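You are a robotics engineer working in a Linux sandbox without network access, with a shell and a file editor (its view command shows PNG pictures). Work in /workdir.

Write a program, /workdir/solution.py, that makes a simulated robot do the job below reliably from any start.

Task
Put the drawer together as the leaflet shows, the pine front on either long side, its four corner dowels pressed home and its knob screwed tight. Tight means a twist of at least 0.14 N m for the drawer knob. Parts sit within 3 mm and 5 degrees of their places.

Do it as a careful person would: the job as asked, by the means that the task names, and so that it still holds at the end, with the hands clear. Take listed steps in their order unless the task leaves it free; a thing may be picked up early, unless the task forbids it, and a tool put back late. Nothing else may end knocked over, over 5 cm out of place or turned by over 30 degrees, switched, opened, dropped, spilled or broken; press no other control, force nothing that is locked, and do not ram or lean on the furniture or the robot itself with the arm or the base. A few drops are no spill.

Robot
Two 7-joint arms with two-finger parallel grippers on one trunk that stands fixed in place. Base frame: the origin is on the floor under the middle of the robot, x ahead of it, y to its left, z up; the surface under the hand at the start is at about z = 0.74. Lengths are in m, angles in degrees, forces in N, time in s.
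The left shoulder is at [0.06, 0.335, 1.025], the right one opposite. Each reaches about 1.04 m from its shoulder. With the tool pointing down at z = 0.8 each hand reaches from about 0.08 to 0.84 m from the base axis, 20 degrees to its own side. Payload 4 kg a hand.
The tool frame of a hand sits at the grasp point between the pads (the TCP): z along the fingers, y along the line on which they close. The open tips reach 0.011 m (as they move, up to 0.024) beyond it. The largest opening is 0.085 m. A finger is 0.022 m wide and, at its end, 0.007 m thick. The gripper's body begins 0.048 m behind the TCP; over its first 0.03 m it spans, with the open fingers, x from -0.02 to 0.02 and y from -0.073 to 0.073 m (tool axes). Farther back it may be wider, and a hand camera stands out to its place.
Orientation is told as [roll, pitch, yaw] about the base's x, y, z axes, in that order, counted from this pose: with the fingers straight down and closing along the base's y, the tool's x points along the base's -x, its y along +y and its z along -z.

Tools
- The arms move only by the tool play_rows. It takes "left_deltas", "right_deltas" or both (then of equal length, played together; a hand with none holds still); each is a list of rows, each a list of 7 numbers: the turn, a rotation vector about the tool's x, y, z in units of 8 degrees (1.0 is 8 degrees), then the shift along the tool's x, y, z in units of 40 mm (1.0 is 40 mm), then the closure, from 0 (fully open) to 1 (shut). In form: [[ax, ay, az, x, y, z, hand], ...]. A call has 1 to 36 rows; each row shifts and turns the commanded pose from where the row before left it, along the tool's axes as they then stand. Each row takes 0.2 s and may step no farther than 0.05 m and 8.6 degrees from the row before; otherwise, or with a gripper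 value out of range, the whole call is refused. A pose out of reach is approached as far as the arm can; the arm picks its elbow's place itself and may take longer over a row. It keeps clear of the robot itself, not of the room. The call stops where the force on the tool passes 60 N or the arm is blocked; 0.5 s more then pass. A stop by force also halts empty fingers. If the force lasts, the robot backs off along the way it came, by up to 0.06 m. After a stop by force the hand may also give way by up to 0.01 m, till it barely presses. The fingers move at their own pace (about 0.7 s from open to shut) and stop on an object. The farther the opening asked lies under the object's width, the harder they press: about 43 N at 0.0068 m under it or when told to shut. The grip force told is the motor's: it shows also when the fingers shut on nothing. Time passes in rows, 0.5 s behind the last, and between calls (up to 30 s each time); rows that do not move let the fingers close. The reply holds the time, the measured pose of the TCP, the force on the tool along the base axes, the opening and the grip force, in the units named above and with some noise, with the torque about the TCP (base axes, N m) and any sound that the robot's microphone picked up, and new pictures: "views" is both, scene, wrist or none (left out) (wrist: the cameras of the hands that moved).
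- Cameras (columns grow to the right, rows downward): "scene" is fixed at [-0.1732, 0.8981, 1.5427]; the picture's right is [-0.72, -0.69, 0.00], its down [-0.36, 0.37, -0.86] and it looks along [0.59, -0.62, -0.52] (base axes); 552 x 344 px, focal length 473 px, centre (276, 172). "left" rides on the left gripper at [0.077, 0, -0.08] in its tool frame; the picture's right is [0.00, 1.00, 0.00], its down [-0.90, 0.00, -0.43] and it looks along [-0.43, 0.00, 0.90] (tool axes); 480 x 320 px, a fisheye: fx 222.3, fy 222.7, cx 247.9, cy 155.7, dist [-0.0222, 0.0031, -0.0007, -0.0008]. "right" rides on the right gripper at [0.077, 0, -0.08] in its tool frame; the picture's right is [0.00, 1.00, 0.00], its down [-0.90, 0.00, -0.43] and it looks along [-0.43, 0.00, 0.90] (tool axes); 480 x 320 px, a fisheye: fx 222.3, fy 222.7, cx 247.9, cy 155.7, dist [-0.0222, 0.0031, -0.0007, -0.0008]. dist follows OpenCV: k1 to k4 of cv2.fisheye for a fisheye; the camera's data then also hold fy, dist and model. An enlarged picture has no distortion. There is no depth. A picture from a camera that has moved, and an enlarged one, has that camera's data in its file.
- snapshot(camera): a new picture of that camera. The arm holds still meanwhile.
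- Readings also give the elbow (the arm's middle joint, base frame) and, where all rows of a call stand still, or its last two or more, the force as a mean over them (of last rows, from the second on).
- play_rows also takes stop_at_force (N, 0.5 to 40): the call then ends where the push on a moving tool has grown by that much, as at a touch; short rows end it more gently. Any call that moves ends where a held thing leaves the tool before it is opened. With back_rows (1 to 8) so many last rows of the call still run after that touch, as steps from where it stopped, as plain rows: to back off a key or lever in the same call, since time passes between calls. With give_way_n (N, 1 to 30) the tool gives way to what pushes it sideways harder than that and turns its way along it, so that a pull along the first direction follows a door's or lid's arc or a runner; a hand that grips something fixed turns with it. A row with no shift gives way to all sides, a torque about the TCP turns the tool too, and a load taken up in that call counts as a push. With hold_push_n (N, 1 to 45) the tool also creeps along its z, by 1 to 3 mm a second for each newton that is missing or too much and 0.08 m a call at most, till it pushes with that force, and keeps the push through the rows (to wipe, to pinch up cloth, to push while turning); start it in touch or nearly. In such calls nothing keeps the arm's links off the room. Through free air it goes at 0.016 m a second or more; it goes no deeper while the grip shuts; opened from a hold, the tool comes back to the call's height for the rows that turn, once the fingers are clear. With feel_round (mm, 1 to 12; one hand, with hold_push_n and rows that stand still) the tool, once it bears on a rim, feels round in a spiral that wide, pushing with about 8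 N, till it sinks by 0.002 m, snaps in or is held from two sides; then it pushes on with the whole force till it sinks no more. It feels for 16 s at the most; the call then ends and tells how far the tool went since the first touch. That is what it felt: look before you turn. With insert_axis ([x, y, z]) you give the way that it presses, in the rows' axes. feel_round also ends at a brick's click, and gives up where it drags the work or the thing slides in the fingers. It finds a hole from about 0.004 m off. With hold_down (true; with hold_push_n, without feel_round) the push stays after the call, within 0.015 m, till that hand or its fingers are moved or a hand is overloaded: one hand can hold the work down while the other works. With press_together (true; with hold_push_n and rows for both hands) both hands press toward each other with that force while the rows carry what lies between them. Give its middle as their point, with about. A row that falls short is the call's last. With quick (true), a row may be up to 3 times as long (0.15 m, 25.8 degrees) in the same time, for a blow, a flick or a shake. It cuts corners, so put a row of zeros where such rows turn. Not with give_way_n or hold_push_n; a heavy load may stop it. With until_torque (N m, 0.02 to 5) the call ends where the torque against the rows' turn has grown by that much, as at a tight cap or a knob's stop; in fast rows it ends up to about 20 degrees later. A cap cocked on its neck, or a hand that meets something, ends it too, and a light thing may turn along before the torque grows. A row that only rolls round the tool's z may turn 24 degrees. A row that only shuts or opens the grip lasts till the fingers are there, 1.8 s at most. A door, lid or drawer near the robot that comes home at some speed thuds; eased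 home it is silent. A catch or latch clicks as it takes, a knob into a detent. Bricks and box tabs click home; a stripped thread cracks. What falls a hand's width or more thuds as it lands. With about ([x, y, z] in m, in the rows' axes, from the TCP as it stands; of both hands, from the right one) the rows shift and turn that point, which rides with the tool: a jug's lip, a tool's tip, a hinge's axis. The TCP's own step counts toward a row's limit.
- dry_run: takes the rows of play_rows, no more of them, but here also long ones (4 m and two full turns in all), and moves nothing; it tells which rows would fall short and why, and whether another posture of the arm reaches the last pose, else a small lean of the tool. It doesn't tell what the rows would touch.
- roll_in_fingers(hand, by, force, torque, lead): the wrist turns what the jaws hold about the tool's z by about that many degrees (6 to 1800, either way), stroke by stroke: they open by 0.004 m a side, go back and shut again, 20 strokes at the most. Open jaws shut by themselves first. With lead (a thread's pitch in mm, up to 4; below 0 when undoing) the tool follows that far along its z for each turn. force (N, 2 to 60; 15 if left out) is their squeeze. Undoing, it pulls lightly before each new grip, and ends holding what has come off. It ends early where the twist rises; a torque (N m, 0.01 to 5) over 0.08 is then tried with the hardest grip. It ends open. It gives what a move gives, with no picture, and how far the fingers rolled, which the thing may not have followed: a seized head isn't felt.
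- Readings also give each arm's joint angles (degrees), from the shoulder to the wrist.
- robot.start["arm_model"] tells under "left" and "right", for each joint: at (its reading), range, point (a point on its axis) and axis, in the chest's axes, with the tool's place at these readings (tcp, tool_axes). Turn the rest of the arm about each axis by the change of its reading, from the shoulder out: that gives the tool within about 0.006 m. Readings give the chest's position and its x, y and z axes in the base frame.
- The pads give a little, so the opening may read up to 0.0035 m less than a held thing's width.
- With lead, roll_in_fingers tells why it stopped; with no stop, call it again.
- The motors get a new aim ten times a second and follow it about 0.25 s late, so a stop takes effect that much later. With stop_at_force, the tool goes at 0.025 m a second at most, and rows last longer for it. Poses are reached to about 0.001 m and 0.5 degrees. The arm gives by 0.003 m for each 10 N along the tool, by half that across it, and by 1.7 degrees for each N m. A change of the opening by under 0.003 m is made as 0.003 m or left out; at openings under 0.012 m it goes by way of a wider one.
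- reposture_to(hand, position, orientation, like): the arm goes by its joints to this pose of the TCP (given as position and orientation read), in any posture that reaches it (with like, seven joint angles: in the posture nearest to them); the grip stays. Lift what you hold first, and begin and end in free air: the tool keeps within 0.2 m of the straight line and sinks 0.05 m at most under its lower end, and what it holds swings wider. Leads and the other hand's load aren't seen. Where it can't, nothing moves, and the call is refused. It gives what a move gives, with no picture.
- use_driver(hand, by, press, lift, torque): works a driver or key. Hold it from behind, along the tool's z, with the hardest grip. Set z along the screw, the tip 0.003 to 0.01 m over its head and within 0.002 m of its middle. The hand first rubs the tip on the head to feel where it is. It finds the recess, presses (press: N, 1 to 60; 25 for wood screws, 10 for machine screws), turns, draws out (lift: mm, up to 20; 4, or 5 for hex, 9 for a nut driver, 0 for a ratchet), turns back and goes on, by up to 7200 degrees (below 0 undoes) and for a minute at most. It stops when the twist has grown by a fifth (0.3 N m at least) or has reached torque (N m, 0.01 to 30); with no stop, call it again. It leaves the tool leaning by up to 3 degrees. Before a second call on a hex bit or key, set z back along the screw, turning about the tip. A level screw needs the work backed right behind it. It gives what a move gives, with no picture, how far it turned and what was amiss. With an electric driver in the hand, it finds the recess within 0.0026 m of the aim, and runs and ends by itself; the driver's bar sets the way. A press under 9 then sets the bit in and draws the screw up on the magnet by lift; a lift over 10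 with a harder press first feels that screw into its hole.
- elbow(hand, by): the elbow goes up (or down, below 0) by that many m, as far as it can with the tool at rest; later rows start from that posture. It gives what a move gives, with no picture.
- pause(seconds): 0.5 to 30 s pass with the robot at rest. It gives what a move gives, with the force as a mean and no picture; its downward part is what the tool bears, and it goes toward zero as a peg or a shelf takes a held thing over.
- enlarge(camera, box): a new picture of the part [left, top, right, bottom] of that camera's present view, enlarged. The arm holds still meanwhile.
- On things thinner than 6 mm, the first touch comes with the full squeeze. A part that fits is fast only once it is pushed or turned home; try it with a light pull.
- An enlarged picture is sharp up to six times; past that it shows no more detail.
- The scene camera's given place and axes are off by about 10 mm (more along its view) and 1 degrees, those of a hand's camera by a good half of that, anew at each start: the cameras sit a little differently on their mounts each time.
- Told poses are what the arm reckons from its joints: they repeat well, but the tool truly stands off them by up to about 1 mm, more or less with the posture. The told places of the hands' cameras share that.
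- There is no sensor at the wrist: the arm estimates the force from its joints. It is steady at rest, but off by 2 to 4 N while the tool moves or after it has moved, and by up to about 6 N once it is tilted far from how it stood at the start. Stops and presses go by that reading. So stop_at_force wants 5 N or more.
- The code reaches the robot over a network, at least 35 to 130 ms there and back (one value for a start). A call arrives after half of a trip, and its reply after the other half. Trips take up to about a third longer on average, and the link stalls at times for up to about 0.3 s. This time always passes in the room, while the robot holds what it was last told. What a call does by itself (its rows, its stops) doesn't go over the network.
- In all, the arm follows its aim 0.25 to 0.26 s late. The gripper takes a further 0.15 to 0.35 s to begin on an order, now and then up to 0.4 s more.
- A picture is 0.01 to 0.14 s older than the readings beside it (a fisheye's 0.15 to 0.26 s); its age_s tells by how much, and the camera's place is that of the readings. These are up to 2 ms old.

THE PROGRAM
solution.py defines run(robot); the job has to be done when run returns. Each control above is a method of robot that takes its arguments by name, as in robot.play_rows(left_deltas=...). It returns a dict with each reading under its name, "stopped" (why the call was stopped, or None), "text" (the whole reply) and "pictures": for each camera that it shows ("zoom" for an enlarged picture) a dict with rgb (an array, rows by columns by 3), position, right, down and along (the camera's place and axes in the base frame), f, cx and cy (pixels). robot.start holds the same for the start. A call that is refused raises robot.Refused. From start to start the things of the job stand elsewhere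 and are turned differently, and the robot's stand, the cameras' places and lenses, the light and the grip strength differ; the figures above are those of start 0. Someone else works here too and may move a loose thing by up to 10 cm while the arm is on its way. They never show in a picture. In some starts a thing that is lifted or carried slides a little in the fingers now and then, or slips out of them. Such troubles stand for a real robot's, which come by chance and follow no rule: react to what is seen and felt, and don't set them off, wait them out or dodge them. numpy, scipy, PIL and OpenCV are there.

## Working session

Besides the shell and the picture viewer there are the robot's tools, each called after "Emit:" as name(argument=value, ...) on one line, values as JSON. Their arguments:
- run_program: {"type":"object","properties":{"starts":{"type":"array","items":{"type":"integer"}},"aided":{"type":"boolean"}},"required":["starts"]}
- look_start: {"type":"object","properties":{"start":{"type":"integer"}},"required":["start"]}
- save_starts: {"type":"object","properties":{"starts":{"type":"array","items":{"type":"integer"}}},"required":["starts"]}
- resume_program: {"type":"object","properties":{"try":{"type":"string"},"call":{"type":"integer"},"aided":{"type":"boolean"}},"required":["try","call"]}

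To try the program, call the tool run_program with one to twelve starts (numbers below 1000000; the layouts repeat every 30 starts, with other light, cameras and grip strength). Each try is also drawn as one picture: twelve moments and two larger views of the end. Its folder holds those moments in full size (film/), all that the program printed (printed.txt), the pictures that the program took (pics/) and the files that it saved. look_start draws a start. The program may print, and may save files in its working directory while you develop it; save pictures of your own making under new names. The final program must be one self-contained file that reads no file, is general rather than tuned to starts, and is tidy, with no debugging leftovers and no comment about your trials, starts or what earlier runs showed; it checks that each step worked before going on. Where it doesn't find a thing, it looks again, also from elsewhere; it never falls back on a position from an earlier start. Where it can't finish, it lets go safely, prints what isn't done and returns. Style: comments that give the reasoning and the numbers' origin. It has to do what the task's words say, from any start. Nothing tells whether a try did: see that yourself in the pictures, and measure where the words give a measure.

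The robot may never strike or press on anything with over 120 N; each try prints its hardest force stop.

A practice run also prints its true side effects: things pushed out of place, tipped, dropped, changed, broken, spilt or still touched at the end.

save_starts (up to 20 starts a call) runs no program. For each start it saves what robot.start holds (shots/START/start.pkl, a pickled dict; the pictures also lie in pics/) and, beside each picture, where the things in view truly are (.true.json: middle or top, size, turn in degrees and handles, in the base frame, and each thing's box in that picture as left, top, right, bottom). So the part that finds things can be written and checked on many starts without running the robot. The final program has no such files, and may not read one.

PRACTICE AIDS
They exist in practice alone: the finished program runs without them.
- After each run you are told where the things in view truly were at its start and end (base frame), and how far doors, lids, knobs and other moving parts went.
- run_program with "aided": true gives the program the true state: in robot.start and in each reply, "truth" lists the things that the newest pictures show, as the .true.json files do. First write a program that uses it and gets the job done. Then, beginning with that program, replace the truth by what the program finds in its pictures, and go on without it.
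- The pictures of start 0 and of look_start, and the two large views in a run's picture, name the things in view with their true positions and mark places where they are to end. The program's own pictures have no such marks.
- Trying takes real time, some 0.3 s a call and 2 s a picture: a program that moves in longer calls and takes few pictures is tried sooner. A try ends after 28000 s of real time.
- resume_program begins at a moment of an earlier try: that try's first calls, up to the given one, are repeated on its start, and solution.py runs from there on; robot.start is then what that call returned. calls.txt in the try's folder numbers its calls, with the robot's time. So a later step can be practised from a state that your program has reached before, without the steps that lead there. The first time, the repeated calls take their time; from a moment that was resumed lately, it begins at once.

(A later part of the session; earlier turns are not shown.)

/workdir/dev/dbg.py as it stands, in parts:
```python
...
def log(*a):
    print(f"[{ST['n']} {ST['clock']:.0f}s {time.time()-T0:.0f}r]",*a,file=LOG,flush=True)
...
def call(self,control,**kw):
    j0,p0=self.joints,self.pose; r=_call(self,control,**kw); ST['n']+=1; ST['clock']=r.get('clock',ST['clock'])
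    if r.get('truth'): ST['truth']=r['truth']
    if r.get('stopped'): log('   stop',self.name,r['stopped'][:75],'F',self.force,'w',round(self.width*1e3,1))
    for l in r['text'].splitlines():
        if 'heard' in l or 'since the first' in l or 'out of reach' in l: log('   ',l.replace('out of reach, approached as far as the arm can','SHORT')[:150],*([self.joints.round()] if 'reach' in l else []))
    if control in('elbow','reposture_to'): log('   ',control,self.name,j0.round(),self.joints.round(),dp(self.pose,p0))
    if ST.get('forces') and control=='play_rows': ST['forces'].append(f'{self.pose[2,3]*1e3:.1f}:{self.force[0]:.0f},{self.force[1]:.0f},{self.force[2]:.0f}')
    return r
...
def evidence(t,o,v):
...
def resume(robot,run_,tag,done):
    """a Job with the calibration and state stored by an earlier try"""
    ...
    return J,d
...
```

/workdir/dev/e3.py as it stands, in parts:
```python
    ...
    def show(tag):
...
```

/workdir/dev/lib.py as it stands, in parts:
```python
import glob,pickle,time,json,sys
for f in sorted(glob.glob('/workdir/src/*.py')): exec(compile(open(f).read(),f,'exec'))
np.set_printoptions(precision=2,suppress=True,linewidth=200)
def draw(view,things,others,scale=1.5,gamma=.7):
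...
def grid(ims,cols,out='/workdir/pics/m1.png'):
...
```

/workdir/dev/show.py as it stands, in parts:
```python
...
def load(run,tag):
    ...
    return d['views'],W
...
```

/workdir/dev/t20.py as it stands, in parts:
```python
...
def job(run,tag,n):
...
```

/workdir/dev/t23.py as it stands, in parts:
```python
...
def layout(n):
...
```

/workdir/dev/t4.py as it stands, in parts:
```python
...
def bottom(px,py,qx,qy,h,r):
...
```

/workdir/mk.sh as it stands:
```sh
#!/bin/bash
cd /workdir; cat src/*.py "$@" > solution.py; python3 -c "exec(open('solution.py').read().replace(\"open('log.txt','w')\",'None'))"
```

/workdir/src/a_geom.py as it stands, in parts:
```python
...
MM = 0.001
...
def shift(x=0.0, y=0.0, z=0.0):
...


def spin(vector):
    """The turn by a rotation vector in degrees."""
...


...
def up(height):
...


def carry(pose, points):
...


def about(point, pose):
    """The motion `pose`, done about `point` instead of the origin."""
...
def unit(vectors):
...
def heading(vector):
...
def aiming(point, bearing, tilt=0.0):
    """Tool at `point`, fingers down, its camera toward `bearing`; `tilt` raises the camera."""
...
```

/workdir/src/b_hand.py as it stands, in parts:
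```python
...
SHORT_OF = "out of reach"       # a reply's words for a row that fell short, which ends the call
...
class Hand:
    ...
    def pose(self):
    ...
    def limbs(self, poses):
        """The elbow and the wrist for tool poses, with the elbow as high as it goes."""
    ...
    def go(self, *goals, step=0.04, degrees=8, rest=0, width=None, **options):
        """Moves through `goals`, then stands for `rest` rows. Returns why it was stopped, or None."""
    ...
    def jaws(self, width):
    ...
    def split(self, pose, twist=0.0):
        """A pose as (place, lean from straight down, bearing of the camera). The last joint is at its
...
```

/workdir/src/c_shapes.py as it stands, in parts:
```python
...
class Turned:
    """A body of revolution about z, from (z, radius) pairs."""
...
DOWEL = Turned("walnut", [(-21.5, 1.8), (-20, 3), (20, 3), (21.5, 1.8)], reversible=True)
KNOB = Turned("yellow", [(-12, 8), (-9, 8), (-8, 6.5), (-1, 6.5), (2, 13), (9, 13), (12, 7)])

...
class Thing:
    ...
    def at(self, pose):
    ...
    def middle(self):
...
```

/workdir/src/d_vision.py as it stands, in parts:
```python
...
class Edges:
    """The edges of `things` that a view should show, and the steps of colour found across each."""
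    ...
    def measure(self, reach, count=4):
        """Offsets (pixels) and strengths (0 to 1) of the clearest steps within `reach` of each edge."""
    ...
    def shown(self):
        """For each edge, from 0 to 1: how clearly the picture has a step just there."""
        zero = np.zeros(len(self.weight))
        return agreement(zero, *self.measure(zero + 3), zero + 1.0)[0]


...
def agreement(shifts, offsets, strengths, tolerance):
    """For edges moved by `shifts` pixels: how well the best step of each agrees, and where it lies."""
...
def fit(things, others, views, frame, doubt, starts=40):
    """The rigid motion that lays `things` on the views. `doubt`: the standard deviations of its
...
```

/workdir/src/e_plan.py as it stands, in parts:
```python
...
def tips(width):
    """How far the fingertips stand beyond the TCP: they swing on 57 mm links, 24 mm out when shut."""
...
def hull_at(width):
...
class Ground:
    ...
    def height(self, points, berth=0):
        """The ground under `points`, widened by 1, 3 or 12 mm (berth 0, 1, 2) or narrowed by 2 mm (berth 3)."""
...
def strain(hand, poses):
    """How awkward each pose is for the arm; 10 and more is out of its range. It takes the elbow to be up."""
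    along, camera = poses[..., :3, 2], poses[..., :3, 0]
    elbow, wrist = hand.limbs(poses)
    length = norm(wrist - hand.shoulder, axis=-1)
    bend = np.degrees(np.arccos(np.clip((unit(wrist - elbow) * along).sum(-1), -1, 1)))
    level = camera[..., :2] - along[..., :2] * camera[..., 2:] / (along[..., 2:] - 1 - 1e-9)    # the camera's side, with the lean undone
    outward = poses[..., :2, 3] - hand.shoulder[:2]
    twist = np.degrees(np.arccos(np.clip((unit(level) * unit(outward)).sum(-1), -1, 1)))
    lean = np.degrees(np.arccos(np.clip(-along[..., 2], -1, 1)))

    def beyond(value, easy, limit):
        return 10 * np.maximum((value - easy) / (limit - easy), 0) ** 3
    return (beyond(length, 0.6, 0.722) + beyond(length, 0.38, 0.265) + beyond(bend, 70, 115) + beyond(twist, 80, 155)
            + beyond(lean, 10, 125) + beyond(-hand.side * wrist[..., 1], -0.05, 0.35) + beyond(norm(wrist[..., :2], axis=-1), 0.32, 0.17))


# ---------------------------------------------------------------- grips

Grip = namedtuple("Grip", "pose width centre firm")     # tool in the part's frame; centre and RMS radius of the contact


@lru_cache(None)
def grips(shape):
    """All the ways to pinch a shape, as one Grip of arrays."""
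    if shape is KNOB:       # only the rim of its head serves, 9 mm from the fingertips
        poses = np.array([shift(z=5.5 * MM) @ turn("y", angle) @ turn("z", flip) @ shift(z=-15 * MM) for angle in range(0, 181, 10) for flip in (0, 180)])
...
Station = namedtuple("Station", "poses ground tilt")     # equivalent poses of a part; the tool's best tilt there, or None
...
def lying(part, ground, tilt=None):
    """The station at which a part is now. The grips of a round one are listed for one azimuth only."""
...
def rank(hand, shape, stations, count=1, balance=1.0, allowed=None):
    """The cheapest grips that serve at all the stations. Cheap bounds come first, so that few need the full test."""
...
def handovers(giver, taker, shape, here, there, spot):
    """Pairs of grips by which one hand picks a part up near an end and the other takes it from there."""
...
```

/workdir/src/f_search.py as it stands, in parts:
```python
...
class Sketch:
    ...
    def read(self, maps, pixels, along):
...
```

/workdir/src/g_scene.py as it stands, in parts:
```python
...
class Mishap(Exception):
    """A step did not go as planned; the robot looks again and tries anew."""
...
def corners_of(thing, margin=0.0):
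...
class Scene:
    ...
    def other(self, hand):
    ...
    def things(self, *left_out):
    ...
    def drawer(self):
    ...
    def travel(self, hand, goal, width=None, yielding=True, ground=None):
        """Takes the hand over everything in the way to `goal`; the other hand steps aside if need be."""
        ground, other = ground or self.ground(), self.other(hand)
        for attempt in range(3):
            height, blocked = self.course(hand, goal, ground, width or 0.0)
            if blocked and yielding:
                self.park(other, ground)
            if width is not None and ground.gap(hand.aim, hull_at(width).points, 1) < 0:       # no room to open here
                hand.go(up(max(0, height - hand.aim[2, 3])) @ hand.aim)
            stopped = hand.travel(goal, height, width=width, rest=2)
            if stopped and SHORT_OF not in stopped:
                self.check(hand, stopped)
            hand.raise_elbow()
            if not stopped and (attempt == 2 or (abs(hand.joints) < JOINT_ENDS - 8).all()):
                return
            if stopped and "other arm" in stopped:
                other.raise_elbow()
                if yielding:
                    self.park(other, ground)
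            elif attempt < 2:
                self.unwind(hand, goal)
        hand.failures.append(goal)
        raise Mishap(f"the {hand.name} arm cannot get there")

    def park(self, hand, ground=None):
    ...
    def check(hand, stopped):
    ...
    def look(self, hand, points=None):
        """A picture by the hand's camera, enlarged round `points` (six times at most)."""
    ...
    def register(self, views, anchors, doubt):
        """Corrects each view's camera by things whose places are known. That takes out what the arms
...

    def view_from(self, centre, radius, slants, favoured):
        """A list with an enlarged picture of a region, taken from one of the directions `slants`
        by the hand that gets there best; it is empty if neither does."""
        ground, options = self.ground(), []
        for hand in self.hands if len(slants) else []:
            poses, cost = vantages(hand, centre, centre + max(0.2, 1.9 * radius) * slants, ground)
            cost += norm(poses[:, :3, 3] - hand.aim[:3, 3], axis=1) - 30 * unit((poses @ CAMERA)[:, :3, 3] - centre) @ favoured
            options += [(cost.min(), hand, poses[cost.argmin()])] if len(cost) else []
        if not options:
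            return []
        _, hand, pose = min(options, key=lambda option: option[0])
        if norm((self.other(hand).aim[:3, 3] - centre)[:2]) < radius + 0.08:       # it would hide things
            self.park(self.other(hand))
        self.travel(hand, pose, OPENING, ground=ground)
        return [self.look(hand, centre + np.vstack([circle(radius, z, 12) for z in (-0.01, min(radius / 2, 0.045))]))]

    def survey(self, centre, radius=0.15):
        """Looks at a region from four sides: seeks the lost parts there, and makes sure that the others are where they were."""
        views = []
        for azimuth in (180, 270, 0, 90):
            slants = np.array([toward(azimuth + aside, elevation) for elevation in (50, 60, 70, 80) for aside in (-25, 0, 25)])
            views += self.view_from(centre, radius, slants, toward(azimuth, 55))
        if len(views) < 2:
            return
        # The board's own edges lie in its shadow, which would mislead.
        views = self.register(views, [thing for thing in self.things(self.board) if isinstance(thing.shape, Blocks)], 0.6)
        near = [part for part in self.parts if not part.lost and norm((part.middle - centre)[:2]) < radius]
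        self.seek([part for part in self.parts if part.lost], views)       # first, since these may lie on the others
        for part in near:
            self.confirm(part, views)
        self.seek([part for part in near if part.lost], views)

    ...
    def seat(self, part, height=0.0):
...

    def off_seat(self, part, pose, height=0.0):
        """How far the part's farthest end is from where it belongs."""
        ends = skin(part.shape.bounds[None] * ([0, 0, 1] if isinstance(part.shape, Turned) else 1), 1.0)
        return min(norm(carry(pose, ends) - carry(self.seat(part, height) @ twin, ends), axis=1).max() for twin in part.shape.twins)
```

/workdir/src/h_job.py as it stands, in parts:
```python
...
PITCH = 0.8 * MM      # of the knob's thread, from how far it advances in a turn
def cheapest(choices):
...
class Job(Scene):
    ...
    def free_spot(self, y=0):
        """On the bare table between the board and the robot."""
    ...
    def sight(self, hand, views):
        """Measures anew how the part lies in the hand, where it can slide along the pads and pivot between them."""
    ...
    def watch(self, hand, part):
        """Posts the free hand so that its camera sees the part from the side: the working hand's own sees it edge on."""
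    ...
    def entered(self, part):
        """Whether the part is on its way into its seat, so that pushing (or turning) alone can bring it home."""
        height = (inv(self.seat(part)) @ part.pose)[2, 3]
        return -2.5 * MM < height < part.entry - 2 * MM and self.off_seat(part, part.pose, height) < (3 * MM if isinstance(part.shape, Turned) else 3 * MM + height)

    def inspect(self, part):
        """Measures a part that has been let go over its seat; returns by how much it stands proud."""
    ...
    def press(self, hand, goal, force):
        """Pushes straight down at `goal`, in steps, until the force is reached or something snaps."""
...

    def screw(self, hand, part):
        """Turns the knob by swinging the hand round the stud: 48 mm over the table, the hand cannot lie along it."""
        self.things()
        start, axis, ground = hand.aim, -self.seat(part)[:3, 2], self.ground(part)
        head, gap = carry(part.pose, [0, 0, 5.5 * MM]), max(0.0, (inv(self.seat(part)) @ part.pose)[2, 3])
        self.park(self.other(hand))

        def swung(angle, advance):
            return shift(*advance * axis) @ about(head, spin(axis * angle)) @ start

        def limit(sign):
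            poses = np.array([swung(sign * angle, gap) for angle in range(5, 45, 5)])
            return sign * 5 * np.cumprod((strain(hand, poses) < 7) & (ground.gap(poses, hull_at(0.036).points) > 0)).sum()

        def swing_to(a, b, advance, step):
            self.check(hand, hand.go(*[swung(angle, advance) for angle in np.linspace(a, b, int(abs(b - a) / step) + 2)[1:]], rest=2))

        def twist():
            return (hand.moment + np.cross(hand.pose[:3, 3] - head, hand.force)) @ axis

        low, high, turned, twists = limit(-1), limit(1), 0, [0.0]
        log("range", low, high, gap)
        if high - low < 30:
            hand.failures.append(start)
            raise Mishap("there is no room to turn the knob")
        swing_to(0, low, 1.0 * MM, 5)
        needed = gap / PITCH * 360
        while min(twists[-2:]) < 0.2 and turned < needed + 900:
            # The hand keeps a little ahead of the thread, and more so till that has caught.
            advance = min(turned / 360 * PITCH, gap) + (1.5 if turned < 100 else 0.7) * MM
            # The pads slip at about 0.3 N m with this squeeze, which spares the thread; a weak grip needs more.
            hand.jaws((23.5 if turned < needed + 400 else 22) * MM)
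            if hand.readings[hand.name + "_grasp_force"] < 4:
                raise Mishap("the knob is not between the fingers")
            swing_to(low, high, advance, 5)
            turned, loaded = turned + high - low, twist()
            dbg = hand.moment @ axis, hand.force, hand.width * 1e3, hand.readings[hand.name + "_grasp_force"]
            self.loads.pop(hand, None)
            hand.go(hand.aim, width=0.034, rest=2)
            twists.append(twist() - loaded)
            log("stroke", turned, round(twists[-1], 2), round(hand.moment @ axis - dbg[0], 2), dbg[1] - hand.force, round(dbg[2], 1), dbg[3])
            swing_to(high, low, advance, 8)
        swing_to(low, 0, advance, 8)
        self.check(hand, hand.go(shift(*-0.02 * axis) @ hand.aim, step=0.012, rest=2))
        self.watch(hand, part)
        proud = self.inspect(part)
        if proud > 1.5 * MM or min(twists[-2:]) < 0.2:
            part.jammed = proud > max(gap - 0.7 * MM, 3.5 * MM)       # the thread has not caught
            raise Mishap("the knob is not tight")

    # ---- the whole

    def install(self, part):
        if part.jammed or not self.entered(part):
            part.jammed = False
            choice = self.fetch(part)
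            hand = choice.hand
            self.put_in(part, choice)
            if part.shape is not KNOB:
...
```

```bash
cd /workdir && python3 dev/show.py 033_start1 1.1 d001:knob d002:knob d003:knob; sed -n '76,$p' runs/033_start1/log.txt | grep -A3 -B3 UNWIND | cut -c1-220 | head -40
```

```text
[226 1524s 2160r]     left hand SHORT: row 2 (row 2: joint 6, 7 at its end (1 is at the shoulder); short by 0.008 m and 6.0 degrees) [  -6.   85. -118.  103.  -91. -118.  175.]
[227 1525s 2160r]     left hand SHORT: row 1 [  -6.   85. -118.  103.  -91. -118.  175.]
[227 1525s 2160r]     elbow left [  -6.   85. -118.  103.  -91. -118.  175.] [  -6.   85. -118.  103.  -91. -118.  175.] [ 0.1  0.   0.1 -0.   0.   0. ]
[227 1525s 2160r]   UNWIND left [466.  126.4 865.3] lean[0. 0.] b-120 [  9.5 -12.9  39.6  -2.2  -9.8  28.7] [  -6.   85. -118.  103.  -91. -118.  175.] 0.0
[228 1526s 2161r]     left hand SHORT: row 2 (row 2: joint 6, 7 at its end (1 is at the shoulder); short by 0.03 m and 0.0 degrees) [  -6.   81. -119.  101.  -94. -118.  175.]
[229 1528s 2162r]     left hand SHORT: row 2 (row 2: joint 6, 7 at its end (1 is at the shoulder); short by 0.013 m and 6.0 degrees) [  -6.   81. -119.  101.  -94. -118.  175.]
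[230 1528s 2162r]     left hand SHORT: row 1 [  -6.   81. -119.  101.  -94. -118.  175.]
--
[230 1528s 2162r]  survey [532.   59.7 764.3]
[232 1535s 2167r]     left hand SHORT: row 1 [ -82.   19.  -82.  110. -159.  -69.  172.]
[232 1535s 2167r]     elbow left [ -69.   58. -116.  110. -130. -100.  128.] [ -82.   19.  -82.  110. -159.  -69.  172.] [ 0.1 -0.1  0.1 -0.  -0.  -0. ]
[232 1535s 2167r]   UNWIND left [ 360.  420. 1000.] lean[-0.  0.] b-0 [-1.  -0.7  1.9  0.2  0.1  0.2] [ -82.   19.  -82.  110. -159.  -69.  172.] 0.0
[234 1547s 2174r]     reposture_to left [ -87.   24.  -96.  101. -156.  -82.  166.] [-33.   4. -17. 111.   1.  65.  16.] [  1.    0.8 -61.5  -0.3  -0.   -0.2]
[239 1561s 2184r]     right hand SHORT: row 1 [ 48.  41.  12.  78.  -8.  62. -75.]
[239 1561s 2184r]     elbow right [ 72.  53.  62.  79. -46.  75. -48.] [ 48.  41.  12.  78.  -8.  62. -75.] [-0.2 -0.1 -0.2 -0.   0.  -0. ]
--
[265 1646s 2268r]     left hand SHORT: row 17 (row 17: joint 7 at its end (1 is at the shoulder); short by 0.003 m and 5.0 degrees) [  -9.   80. -108.  100.  -91. -106.  176.]
[266 1648s 2269r]     left hand SHORT: row 1 [  -9.   80. -108.  100.  -91. -106.  175.]
[266 1648s 2269r]     elbow left [  -9.   80. -108.  100.  -91. -106.  176.] [  -9.   80. -108.  100.  -91. -106.  175.] [-0.2 -0.3  0.   0.1 -0.1  0. ]
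[266 1648s 2269r]   UNWIND left [499.  126.2 880.7] lean[0. 0.] b-120 [  5.4 -18.1   7.2  -3.  -11.6  33. ] [  -9.   80. -108.  100.  -91. -106.  175.] 0.1
[267 1648s 2269r]     left hand SHORT: row 1 (row 1: joint 6, 7 at its end (1 is at the shoulder); short by 0.005 m and 0.0 degrees) [  -5.   85. -118.   99.  -87. -118.  176.]
[268 1650s 2270r]     left hand SHORT: row 2 (row 2: joint 6, 7 at its end (1 is at the shoulder); short by 0.006 m and 6.0 degrees) [  -5.   84. -118.   99.  -88. -118.  176.]
[269 1650s 2271r]     left hand SHORT: row 1 [  -6.   84. -116.   99.  -88. -116.  176.]
[269 1650s 2271r]     elbow left [  -5.   84. -118.   99.  -88. -118.  176.] [  -6.   84. -116.   99.  -88. -116.  176.] [ 0.   0.2 -0.2  0.  -0.   0. ]
[269 1650s 2271r]   UNWIND left [499.  126.2 880.7] lean[0. 0.] b-120 [  4.  -17.8  31.4  -3.  -11.6  33. ] [  -6.   84. -116.   99.  -88. -116.  176.] 0.1
[270 1651s 2271r]     left hand SHORT: row 1 (row 1: joint 6, 7 at its end (1 is at the shoulder); short by 0.018 m and 0.0 degrees) [  -6.   83. -118.   98.  -89. -118.  175.]
[271 1652s 2272r]     left hand SHORT: row 2 (row 2: joint 6, 7 at its end (1 is at the shoulder); short by 0.008 m and 6.0 degrees) [  -6.   83. -118.   98.  -89. -118.  175.]
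[272 1653s 2272r]     left hand SHORT: row 1 [  -6.   82. -117.   98.  -89. -117.  175.]
--
[272 1653s 2272r]  survey [532.   59.5 764.3]
[274 1658s 2274r]     left hand SHORT: row 1 [ -25.   69.  -92.  110. -110.  -70.  175.]
[274 1658s 2274r]     elbow left [ -20.   88. -113.  110.  -97.  -96.  168.] [ -25.   69.  -92.  110. -110.  -70.  175.] [ 0.2  0.8 -0.2  0.1  0.  -0. ]
[274 1658s 2274r]   UNWIND left [451.2 112.3 863.4] lean[-14.8  -2.6] b-80 [-0.5 -0.4 -0.1 -0.2  0.1  0.3] [ -25.   69.  -92.  110. -110.  -70.  175.] 0.0
[276 1667s 2280r]     reposture_to left [ -23.   68. -111.  100. -115.  -90.  175.] [ 14.  18.  -8. 101. -13.  55.  66.] [ 0.3  0.4 -0.5  0.2  0.  -0.4]
[284 1678s 2289r]   register [-0.2 -0.4  0.1  0.1 -0.  -0.2] [-0.   0.1 -0.   0.1  0.1 -0.3] [-0.2  0.2 -0.1 -0.  -0.1 -0.4] [-0.2  0.8 -0.  -0.  -0.1 -0.4]
[286 1688s 2306r]   seek knob ('[532.4  59.9 786.9] x[ 16   0 -99] z[-99  -3 -16]', [60.98, 0.61]) d012_seek
--
[290 1703s 2314r]  survey [532.4  59.9 764.3]
[292 1710s 2318r]     left hand SHORT: row 1 [ -25.   67.  -91.  110. -110.  -69.  176.]
[292 1710s 2318r]     elbow left [ -25.   67.  -91.  110. -110.  -69.  176.] [ -25.   67.  -91.  110. -110.  -69.  176.] [-0.1 -0.1 -0.1  0.  -0.   0. ]
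```

View /workdir/pics/m1.png

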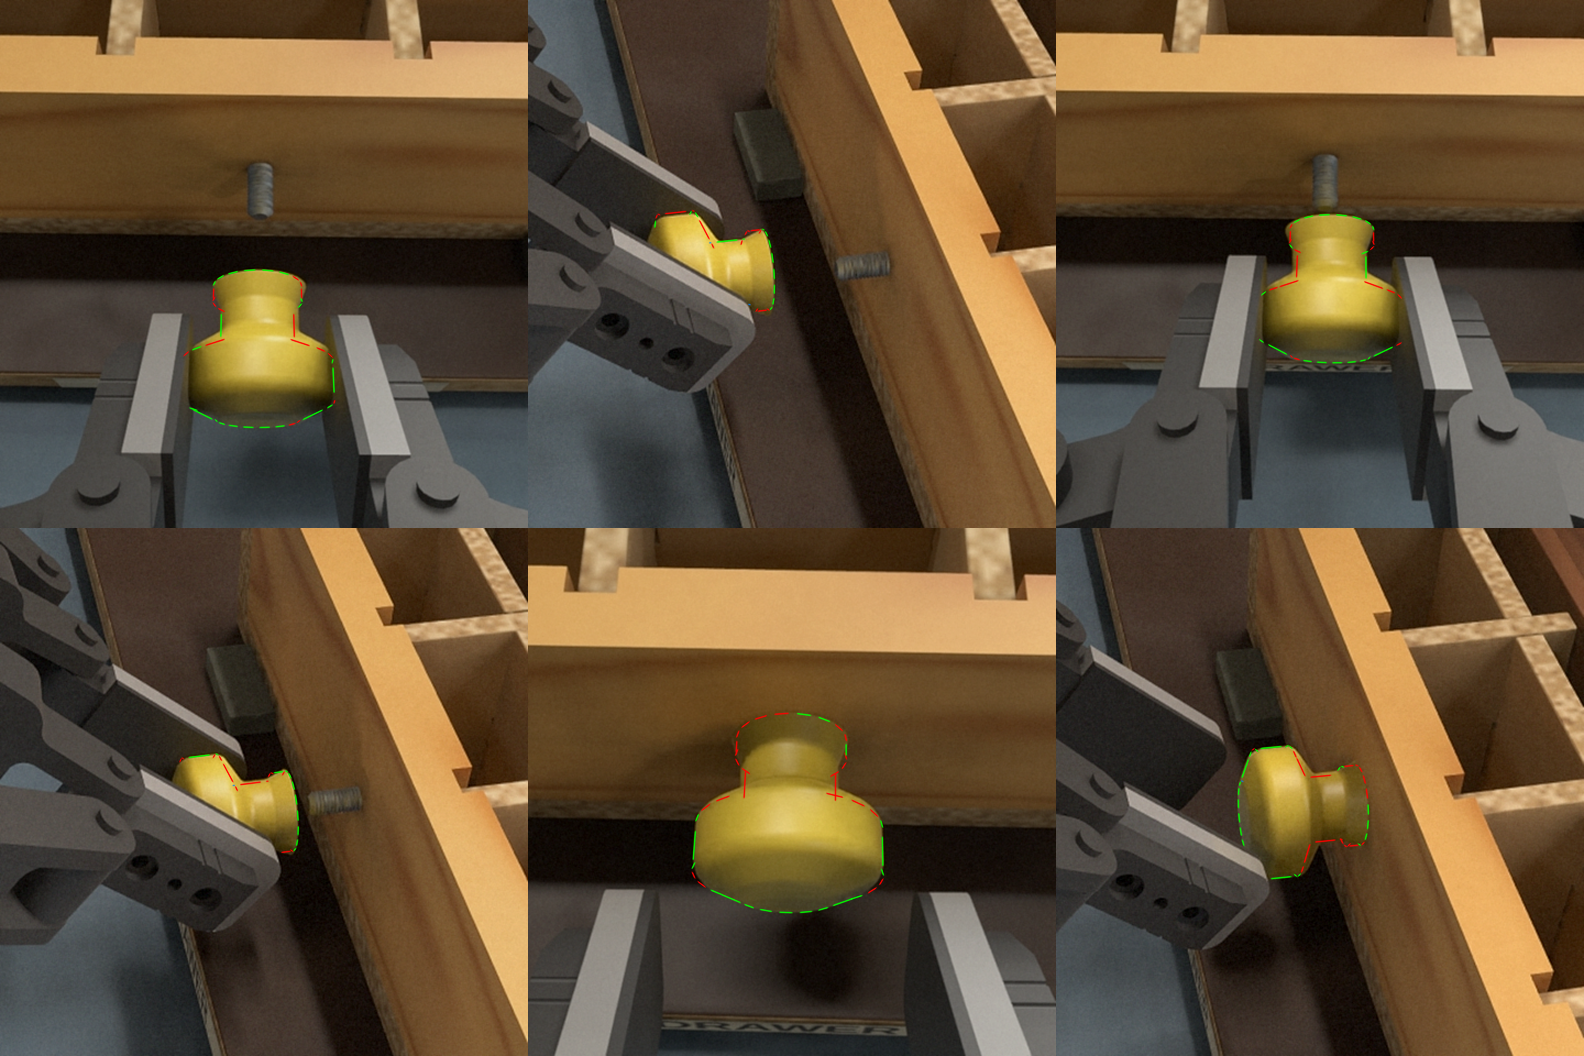

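```bash
cd /workdir && cat > dev/t24.py <<'EOF'
exec(open('/workdir/dev/show.py').read().split("if __name__")[0])
S=[]
for run,tag in(('033_start1','d001'),('033_start1','d002'),('033_start1','d003')):
    V,W=load(run,tag); S+=[(v,W[-1].pose,W[:-1]) for v in V]
for tag in('d058','d060'):
    V,W=load('032_start1',tag); S+=[(V[0],shift(.4255,.1483,.752),W[:-1])]
def mk(x): return Turned('yellow',[(-12,x[0]),*zip(x[1:-1:2],x[2:-1:2]),(12,x[-1])])
def refit(x):
    sh=mk(x)
    for i,(v,P,O) in enumerate(S): S[i]=(v,fit([Thing('k',sh,P)],O,[v],P,[1,1,1,1,1,.01],20)@P,O)
def score(x,tol=1.3):
    sh=mk(x); r=[]
    for v,P,O in S:
        e=Edges(v,[Thing('k',sh,P)],O[3:7]); z=np.zeros(len(e.weight)); r.append(agreement(z,*e.measure(z+5),z+tol)[0]@e.weight/e.weight.sum())
    return np.array(r)
x=np.array([8.2,-7.5,6.3,-3,6.1,-1,7.3,2,12.7,5.5,13,9,12.7,6.8])
for it,(st,tol) in enumerate(((.4,2),(.3,2),(.2,1.5),(.2,1.3),(.1,1.2),(.1,1))):
    refit(x); b=score(x,tol).mean()
    for k in range(len(x)):
        for sg in(1,-1):
            while True:
                y=x.copy(); y[k]+=sg*st; s=score(y,tol).mean()
                if s>b+1e-3: x,b=y,s
                else: break
    print(x,score(x,1))
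grid([draw(v,[Thing('k',mk(x),P)],O,.85) for v,P,O in S],4)
EOF
time python3 dev/t24.py
```

```text
[ 8.2 -7.1  6.7 -2.2  6.5 -3.   7.3  1.2 12.7  5.5 13.   9.  12.7  6.8] [0.56 0.81 0.51 0.83 0.63 0.63 0.68 0.78]
[ 8.2 -6.8  7.  -2.2  6.5 -3.   7.3  1.2 12.7  5.5 13.   9.  12.7  7.1] [0.63 0.78 0.56 0.79 0.64 0.71 0.68 0.78]
[ 8.2 -6.8  7.  -2.2  6.7 -3.   7.3  1.2 12.7  5.5 13.   9.  12.7  7.1] [0.63 0.78 0.65 0.81 0.72 0.72 0.68 0.79]
[ 8.2 -6.8  7.  -2.2  6.7 -3.   7.3  1.2 12.7  5.5 13.   9.  12.7  7.1] [0.64 0.79 0.65 0.81 0.72 0.72 0.68 0.79]
[ 8.3 -6.8  7.  -2.2  6.8 -3.   7.3  1.2 12.7  5.5 13.   9.1 12.6  7.1] [0.66 0.83 0.67 0.85 0.73 0.73 0.67 0.73]
[ 8.3 -6.8  7.  -2.2  6.8 -3.   7.3  1.2 12.7  5.5 13.1  9.1 12.6  7.1] [0.68 0.83 0.67 0.86 0.74 0.74 0.69 0.75]
real	0m3.776s
user	0m3.910s
sys	0m0.056s
```

View /workdir/pics/m1.png

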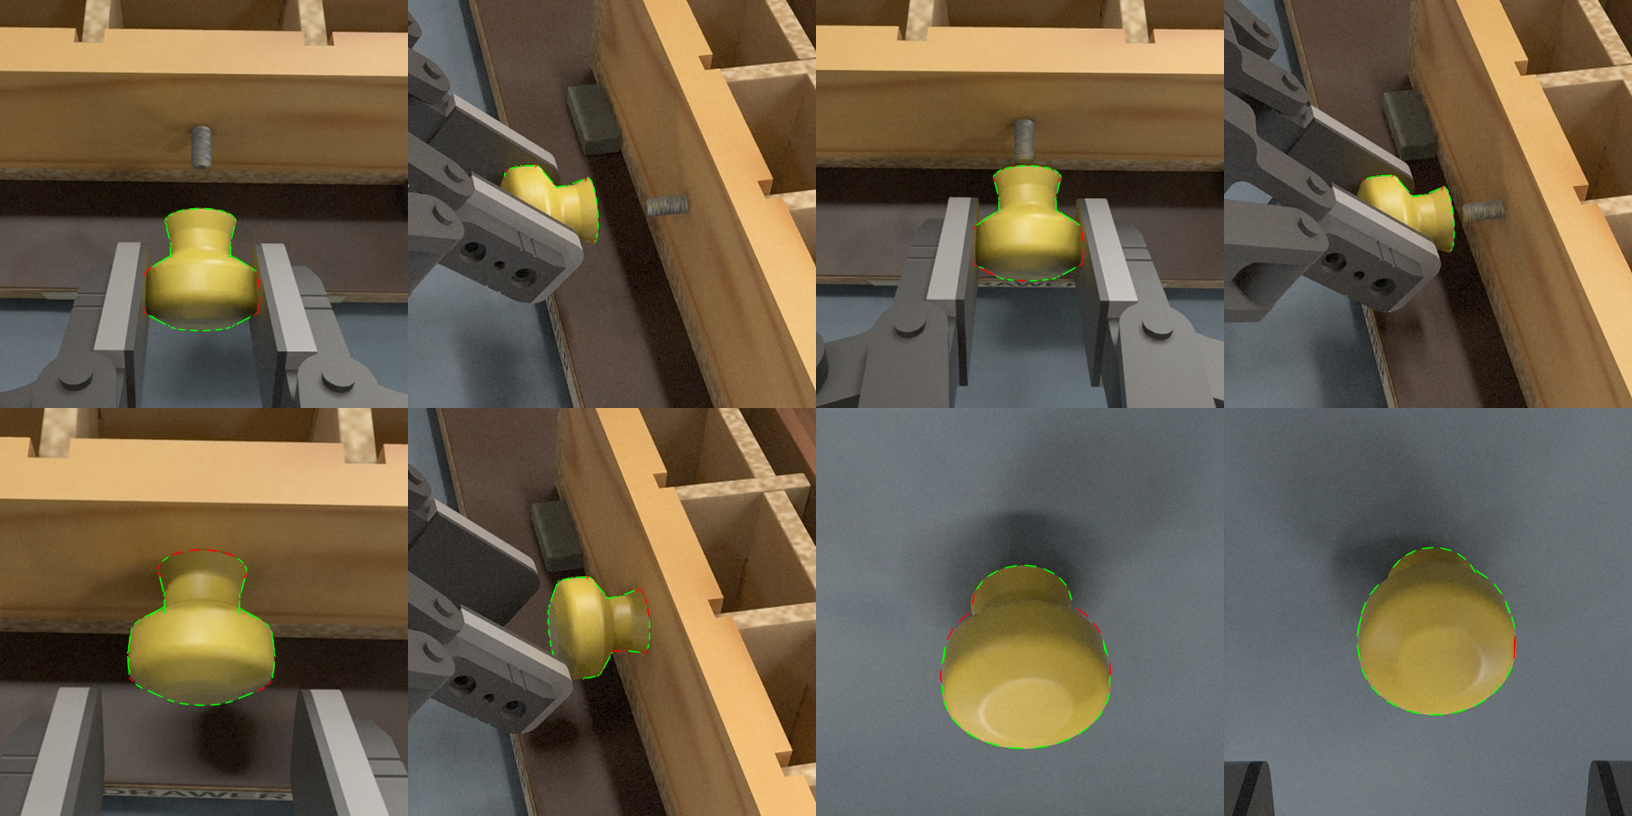

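```bash
cd /workdir && cat > dev/ed.py <<'EOF'
def sub(f,a,b,n=1):
    s=open(f).read(); assert s.count(a)==n,(f,a,s.count(a)); open(f,'w').write(s.replace(a,b))
def cut(f,a,b,new):
    s=open(f).read(); i=s.index(a); j=s.index(b,i) if b else len(s); open(f,'w').write(s[:i]+new+s[j:])
A,B,C,D,E,F,G,H=['/workdir/src/'+n+'.py' for n in'a_geom b_hand c_shapes d_vision e_plan f_search g_scene h_job'.split()]
EOF
python3 - <<'EOF'
exec(open('dev/ed.py').read())
sub(C,'[(-12, 8), (-9, 8), (-8, 6.5), (-1, 6.5), (2, 13), (9, 13), (12, 7)]','[(-12, 8.3), (-6.8, 6.9), (-3, 6.9), (1.2, 12.7), (5.5, 13), (9.1, 12.6), (12, 7.1)]')
sub(D,'''how clearly the picture has a step just there."""
        zero = np.zeros(len(self.weight))
        return agreement(zero, *self.measure(zero + 3), zero + 1.0)[0]''','''how clearly the picture has a step there, within a pixel or 0.25 mm."""
        tolerance = np.maximum(1.0, 0.25 * MM * norm(self.gain, axis=1))
        return agreement(0 * tolerance, *self.measure(3 * tolerance), tolerance)[0]''')
cut(E,'    along, camera = poses[..., :3, 2]','\n\n# ---------------------------------------------------------------- grips','''    def beyond(value, easy, limit):
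        return 10 * np.maximum((value - easy) / (limit - easy), 0) ** 3

    def angle(a, b):
        return np.degrees(np.arccos(np.clip((unit(a) * unit(b)).sum(-1), -1, 1)))

    along, (elbow, wrist) = poses[..., :3, 2], hand.limbs(poses)
    length = norm(wrist - hand.shoulder, axis=-1)
    hinge = np.cross(wrist - elbow, along)
    fifth, sixth, seventh = angle(hinge, np.cross([0, 0, 1], wrist - hand.shoulder)), angle(wrist - elbow, along), angle(hinge, poses[..., :3, 1])
    # The wrist may also bend backward, with the joints before and behind it turned by half a turn; it returns from that badly.
    twist = np.minimum(beyond(fifth, 50, 165) + beyond(seventh, 80, 155), 1 + beyond(180 - fifth, 30, 165) + beyond(180 - seventh, 60, 155))
    return (beyond(length, 0.6, 0.722) + beyond(length, 0.38, 0.265) + beyond(sixth, 70, 115) + twist + beyond(angle(along, np.array([0, 0, -1])), 10, 125)
            + beyond(-hand.side * wrist[..., 1], -0.05, 0.35) + beyond(norm(wrist[..., :2], axis=-1), 0.32, 0.17))
''')
sub(G,'''            stopped = hand.travel(goal, height, width=width, rest=2)
            if stopped and SHORT_OF not in stopped:
                self.check(hand, stopped)
''','''            start = up(max(0, height - hand.aim[2, 3])) @ hand.aim
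            stopped = hand.travel(goal, height, width=width, rest=2)
            if stopped:     # with a joint at its end, the way back is the only sure one
                self.check(hand, SHORT_OF not in stopped and stopped)
                hand.travel(start, height)
''')
sub(G,'''        views = self.register(views, [thing for thing in self.things(self.board) if isinstance(thing.shape, Blocks)], 0.6)
''','''        views = self.register(views, [thing for thing in self.things(self.board) if isinstance(thing.shape, Blocks)], 0.6)
        self.follow_drawer(views)
''')
sub(G,'''    def view_from(self''','''    def follow_drawer(self, views):
        """The drawer has a millimetre of play between its stops."""
        motion = fit(self.drawer(), self.things(*self.drawer()), views, self.bottom.pose, [0.5, 0.5, 0.01, 0.01, 0.01, 0.25], 20)
        for thing in [self.bottom] + [part for part in self.parts if part.seated]:
            thing.pose = motion @ thing.pose

    def view_from(self''')
cut(H,'    def screw(','    # ---- the whole','''    def screw(self, hand, part):
        """Turns the knob by swinging the hand round the stud: 48 mm over the table, the hand cannot lie along it."""
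        self.things()
        start, axis, ground, gap = hand.aim, -self.seat(part)[:3, 2], self.ground(part), max(0.0, self.height(part))
        # The swing must be centred on where the head is in the fingers, so this picture is taken as it is.
        self.sight(hand, [self.look(hand, corners_of(part, 0.012))])
        head = carry(start @ self.loads.pop(hand)[1], [0, 0, 5.5 * MM])
        part.pose = self.seat(part, gap)
        self.park(self.other(hand))

        def swung(angle, advance):
            return shift(*advance * axis) @ about(head, spin(axis * angle)) @ start

        def limit(sign):
            poses = np.array([swung(sign * angle, gap) for angle in range(4, 45, 4)])
            return sign * 4 * np.cumprod((strain(hand, poses) < 7) & (ground.gap(poses, hull_at(0.035).points) > 0)).sum()

        def sweep(a, b, width):
            """Sets the jaws, swings, and returns the moment round the stud. The hand keeps a little ahead of the thread."""
            advance = min(turned / 360 * PITCH, gap) + (1.5 if turned < 100 else 0.7) * MM
            self.check(hand, hand.go(hand.aim, *[swung(angle, advance) for angle in np.linspace(a, b, abs(b - a) // 8 + 2)[1:]], width=width * MM))
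            if width < 26 and hand.readings[hand.name + "_grasp_force"] < 4:
                raise Mishap("the knob is not between the fingers")
            log("   sweep", turned, width, round((hand.moment + np.cross(hand.pose[:3, 3] - head, hand.force)) @ axis, 2), hand.force, hand.readings[hand.name + "_grasp_force"])
            return (hand.moment + np.cross(hand.pose[:3, 3] - head, hand.force)) @ axis

        low, high, turned, twists = limit(-1), limit(1), 0, [0, 0]
        log("range", low, high, gap, carry(inv(start), head) * 1e3)
        if high - low < 30:
            hand.failures.append(start)
            raise Mishap("there is no room to turn the knob")
        sweep(0, high, 23.5)
        while turned < gap / PITCH * 360:
            sweep(high, low, 33)
            sweep(low, high, 23.5)
            turned += high - low
        # The twist is measured against the same swing with open jaws, since the arm's friction shows in the reading.
        sweep(high, low, 33)
        idle = sweep(low, high, 33)
        while sorted(twists)[-2] < 0.22 and len(twists) < 14:
            sweep(high, low, 33)
            # The pads slip at about 0.3 N m, which spares the thread; a weak grip needs more squeeze.
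            twists.append(idle - sweep(low, high, 23.5 if len(twists) < 9 else 22))
        if EXPERIMENT: EXPERIMENT(locals())
        sweep(high, 0, 33)
        self.check(hand, hand.go(shift(*-0.02 * axis) @ hand.aim, step=0.012, rest=2))
        self.watch(hand, part)
        proud = self.inspect(part)
        if proud > 1.5 * MM or sorted(twists)[-2] < 0.22:
            part.jammed = proud > max(gap - 0.7 * MM, 3.5 * MM)       # the thread has not caught
            raise Mishap("the knob is not tight")

''')
sub(H,'''        height = (inv(self.seat(part)) @ part.pose)[2, 3]
''','''        height = self.height(part)
''')
sub(G,'''    def off_seat(''','''    def height(self, part):
        return (inv(self.seat(part)) @ part.pose)[2, 3]

    def off_seat(''')
EOF
echo "EXPERIMENT=None" >> dev/dbg.py; ./mk.sh dev/dbg.py
cat > dev/t25.py <<'EOF'
exec(open('/workdir/dev/t20.py').read().split("if 't20'")[0])
J=job('032_start1','d056',1)
def P(p,lean,b): return shift(*np.array(p)*MM)@spin([*lean,0])@aiming([0,0,0],b)
for h,p,l,b,j in((1,[464,39.8,868.1],[59.1,-10.4],80,'-107 41 170'),(0,[517.6,59.3,798.3],[.7,-38],2,'?'),(0,[510.9,59.7,797.9],[0,-50],0,'?'),(0,[679.3,-49,846],[0,0],-32,'0 100 0'),(0,[466,126,865],[0,0],-120,''),(1,[661.5,-99.4,856.4],[0,-30],0,'')):
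    hand=J.hands[h]; poses=P(p,l,b); along,(elbow,wrist)=poses[:3,2],hand.limbs(poses); hinge=np.cross(wrist-elbow,along)
    ang=lambda a,b: round(np.degrees(np.arccos(unit(a)@unit(b))))
    print(ang(hinge,np.cross([0,0,1],wrist-hand.shoulder)),ang(wrist-elbow,along),ang(hinge,poses[:3,1]),j,round(strain(hand,poses),1))
for run in('032_start1','032_start6','033_start1'):
  out={}
  for f in sorted(glob.glob(f'runs/{run}/d*sight.pkl')+glob.glob(f'runs/{run}/d*inspect.pkl')):
    d=pickle.load(open(f,'rb')); V,W=load(run,f.split('/')[-1][:4])
    if 'sight' in f: nm=list(d['loads'].values())[0][0]
    else: nm=[t for t in W[3:] if not t.seated][0].name
    t=[t for t in W if t.name==nm][0]; O=[o for o in W if o is not t]
    if t.shape is KNOB: t.pose=fit([t],O,V,t.pose,[1,1,1,1,1,.1])@t.pose
    Q=t.pose@shift(.012,.012,0); Q=fit([t.at(Q)],O,V,Q,[1.5,1.5,1.5,2,1,1],20)@Q
    out.setdefault(nm.split()[0]+f[-9:-4],[]).append((round(evidence([t],O,V)[1]*100),round(evidence([t.at(Q)],O,V)[1]*100)))
  print(run,*[f"{k} {min(a for a,b in v)}-{max(a for a,b in v)}/{max(b for a,b in v)};" for k,v in out.items()])
EOF
python3 dev/t25.py
```

```text
108 54 16 -107 41 170 2.1
106 28 31 ? 1.3
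123 46 8 ? 3.3
0 100 180 0 100 0 33.1
0 49 87  0.0
36 23 122  1.8
032_start1 rightsight 85-86/20; rightspect 84-84/25; leftsight 91-93/20; leftspect 87-87/21; backsight 86-87/36; backspect 85-85/34; frontsight 79-94/45; frontspect 78-78/31; dowelsight 64-85/25; dowelspect 73-88/27; longsight 77-85/39; longspect 86-87/30; shortsight 74-81/21; shortspect 70-77/12; troughsight 67-83/42; troughspect 90-90/38;
032_start6 rightsight 85-85/14; rightspect 82-82/15; leftsight 90-90/23; leftspect 82-82/20; backsight 83-86/35; backspect 84-84/25; frontsight 77-88/43; frontspect 73-73/27; dowelsight 68-82/16; dowelspect 79-88/29; longsight 75-81/26; longspect 77-80/29; shortsight 66-78/17; shortspect 69-84/13; troughsight 76-83/45; troughspect 88-88/35;
033_start1 knobsight 74-76/22; knobspect 75-75/13;
```

```bash
cd /workdir && python3 - <<'EOF'
exec(open('dev/ed.py').read())
sub(E,'angle(hinge, poses[..., :3, 1])','angle(hinge, -poses[..., :3, 1])')
EOF
cat > dev/t26.py <<'EOF'
exec(open('/workdir/dev/t23.py').read().split("if 't23'")[0])
for n in map(int,sys.argv[1:]):
    J=layout(n); out=[]
    for p in J.parts:
        g=J.ground(p); here=lying(p,g); there=Station([J.seat(p,p.release)@t for t in p.shape.twins],g,50 if p.shape is KNOB else 20)
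        c=cheapest(c for h in J.hands for c in rank(h,p.shape,[here,there])); s=f"{c.cost:.1f}{c.hand.name[0]}" if c else '-'
        if isinstance(p.shape,Blocks) and (not c or c.cost>12):
            r=cheapest(x for h in J.hands for x in handovers(h,J.other(h),p.shape,here,there,J.free_spot()+[0,0,.08])); s+=f"[{r[0]:.1f}]" if r else '[NONE]'
        out.append(s); p.pose=J.seat(p); p.seated=True
    print(n,J.bottom.middle[:2],*out)
EOF
(python3 dev/t26.py 1 6 13 15 27 & python3 dev/t26.py 7 9 21 25 4; wait)
cat > dev/p3.py <<'EOF'
def EXPERIMENT(L):
    hand,sweep,swung,low,high,head,axis,gap,idle=[L[k] for k in 'hand sweep swung low high head axis gap idle'.split()]
    log('twists',np.round(L['twists'],2).tolist()); adv=gap+.7*MM
    M=lambda: round(idle-(hand.moment+np.cross(hand.pose[:3,3]-head,hand.force))@axis,2)
    for w in (33,23.5,22,0):
        sweep(high,low,33); hand.jaws(w*MM); o=[]
        for a in range(low+8,high+1,8): hand.go(swung(a,adv)); o.append(M())
        hand.call('pause',seconds=2); log('steps',w,*o,'pause',M(),hand.readings[hand.name+'_grasp_force'],hand.heard)
        sweep(high,low,33); log('whole',round(idle-sweep(low,high,w),2),hand.heard)
def run(robot):
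    try:
        J,d=resume(robot,'032_start1','d056',0)
        t=J.parts[-2]; t.pose,t.seated=J.seat(t),True
        J.install(J.parts[-1]); J.survey(J.bottom.middle,.14)
        print([p.name for p in J.parts if not p.seated])
        for tilt in (0,6):
            h=J.hands[1]; pt=J.seat(J.parts[5])[:3,3]+[0,0,.0215]; goal=aiming(pt,heading(pt-h.shoulder),tilt)@up(-tips(0))
            J.press(h,goal,56)
        for h in J.hands: J.park(h)
    except Exception: log(traceback.format_exc()); print(traceback.format_exc()[-600:])
EOF
sed -i "s/r\['stopped'\]\[:75\]/r['stopped'][:75+99*('blocked' in r['stopped'])]/; s/{self.pose\[2,3\]\*1e3:.1f}:/{(self.aim[2,3]-self.pose[2,3])*1e3:.0f}\/{self.pose[2,3]*1e3:.1f}:/" dev/dbg.py; ./mk.sh dev/dbg.py dev/p3.py
```

```text
7 [ 0.56 -0.04] 1.8l 0.3l 0.3r -[2.4] 1.1l 1.1l 0.9l 0.9l 0.4r 0.4r 1.7l 0.6l 0.4l 0.9l 3.4r 4.4l
9 [0.56 0.01] 0.8l 0.3l 0.5r -[2.4] 1.0l 1.1l 0.9l 0.9l 0.4r 0.4r 1.2l 0.4l 0.4l 0.9l 7.2l 4.8l
21 [0.56 0.11] 0.3l 0.3l 0.9r -[2.5] 0.9l 0.9l 0.9l 0.9l 0.6l 0.5r 0.9l 0.4l 0.4l 0.9l 20.1r[6.5] 4.3l
25 [0.56 0.11] 0.3l 0.3l 0.9r -[2.5] 0.9l 0.9l 0.9l 0.9l 0.6l 0.5r 0.9l 0.4l 0.4l 0.9l 4.0l 5.7l
4 [0.56 0.06] 0.4l 0.3l 0.9r -[2.5] 0.9l 0.9l 0.9l 0.9l 0.5r 0.4r 1.0l 0.4l 0.4l 0.9l 5.2l 5.3l
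1 [0.61 0.06] 0.5l 0.3l 2.0r -[2.3] 0.9l 1.1l 1.1l 0.9l 1.1r 0.5r 1.0l 0.4l 0.4l 0.9l 10.7l 3.3l
6 [0.61 0.01] 1.1l 0.3l 1.2r -[2.3] 1.0l 1.1l 1.1l 0.9l 1.0r 0.4r 1.2l 0.4l 0.4l 0.9l 35.3l[15.1] 2.4l
13 [0.61 0.11] 0.3l 0.3l 3.6r -[2.3] 0.9l 1.1l 1.0l 0.9l 1.4l 0.9r 0.9l 0.4l 0.4l 0.9l -[NONE] 2.7l
15 [ 0.61 -0.09] 4.4l 0.3l 0.8r -[2.3] 1.2l 2.3r 1.1l 0.9l 0.4r 0.4r 1.7r 2.1l 0.7l 1.0l 15.0l[9.4] 2.7l
27 [0.61 0.01] 1.1l 0.3l 1.6l -[2.3] 1.0l 1.1l 1.1l 0.9l 1.0r 0.4r 1.2l 0.4l 0.4l 0.9l 12.8l[10.0] 2.4l
```

Emit:
resume_program(try="runs/032_start1", call=537, aided=true)

```text
start 1: the program ran to its end; ended at 1362 s after 156 calls; force stops 0; side effects: none; picture: runs/034_start1/film.png
truly, at the start (base frame, m): drawer side middle [0.75, 0.375, 0.782], turned -90.0 degrees; drawer side middle [0.75, 0.327, 0.782], turned 90.0 degrees; drawer back middle [0.67, -0.18, 0.782], turned 0.0 degrees; pine drawer front middle [0.67, -0.25, 0.779], turned 0.0 degrees; long divider middle [0.67, -0.1, 0.78], turned 0.0 degrees; long divider middle [0.67, -0.138, 0.78], turned 0.0 degrees; short divider middle [0.585, 0.375, 0.78], turned -90.0 degrees; short divider middle [0.585, 0.337, 0.78], turned -90.0 degrees; short divider middle [0.585, 0.299, 0.78], turned -90.0 degrees; short divider middle [0.585, 0.261, 0.78], turned -90.0 degrees; pencil trough middle [0.757, 0.038, 0.764], turned 88.0 degrees; drawer knob middle [0.589, 0.229, 0.767], turned 77.0 degrees; drawer bottom middle [0.615, 0.06, 0.764], turned -90.0 degrees; drawer board middle [0.67, 0.06, 0.756], turned -90.0 degrees
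truly, at the end (base frame, m): drawer side middle [0.616, 0.171, 0.788], turned -91.0 degrees; drawer side middle [0.614, -0.047, 0.788], turned 89.0 degrees; drawer back middle [0.679, 0.061, 0.788], turned 89.0 degrees; pine drawer front middle [0.545, 0.063, 0.788], turned -91.0 degrees; long divider middle [0.645, 0.062, 0.786], turned 89.0 degrees; long divider middle [0.585, 0.062, 0.786], turned 89.0 degrees; short divider middle [0.616, 0.138, 0.786], turned -91.0 degrees; short divider middle [0.616, 0.088, 0.786], turned -91.0 degrees; short divider middle [0.615, 0.036, 0.786], turned -91.0 degrees; short divider middle [0.615, -0.014, 0.786], turned -91.0 degrees; pencil trough middle [0.616, 0.061, 0.801], turned -90.0 degrees; drawer knob middle [0.532, 0.063, 0.788], turned -91.0 degrees; walnut dowel middle [0.55, -0.047, 0.792], turned 172.0 degrees; walnut dowel middle [0.678, -0.048, 0.792], turned 170.0 degrees; drawer bottom middle [0.615, 0.062, 0.764], turned -91.0 degrees; drawer board middle [0.67, 0.061, 0.756], turned -90.0 degrees
e 1880, in run
    J.install(J.parts[-1]); J.survey(J.bottom.middle,.14)
    ~~~~~~~~~^^^^^^^^^^^^^
  File "solution.py", line 1812, in g
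    try: r=f(self,*a,**k)
           ~^^^^^^^^^^^^^
  File "solution.py", line 1691, in install
    self.screw(hand, part)
    ~~~~~~~~~~^^^^^^^^^^^^
  File "solution.py", line 1665, in screw
    proud = self.inspect(part)
  File "solution.py", line 1812, in g
    try: r=f(self,*a,**k)
           ~^^^^^^^^^^^^^
  File "solution.py", line 1576, in inspect
    raise Mishap(f"the {part.name} is not in its place")
<run_path>.Mishap: the knob is not in its place
```

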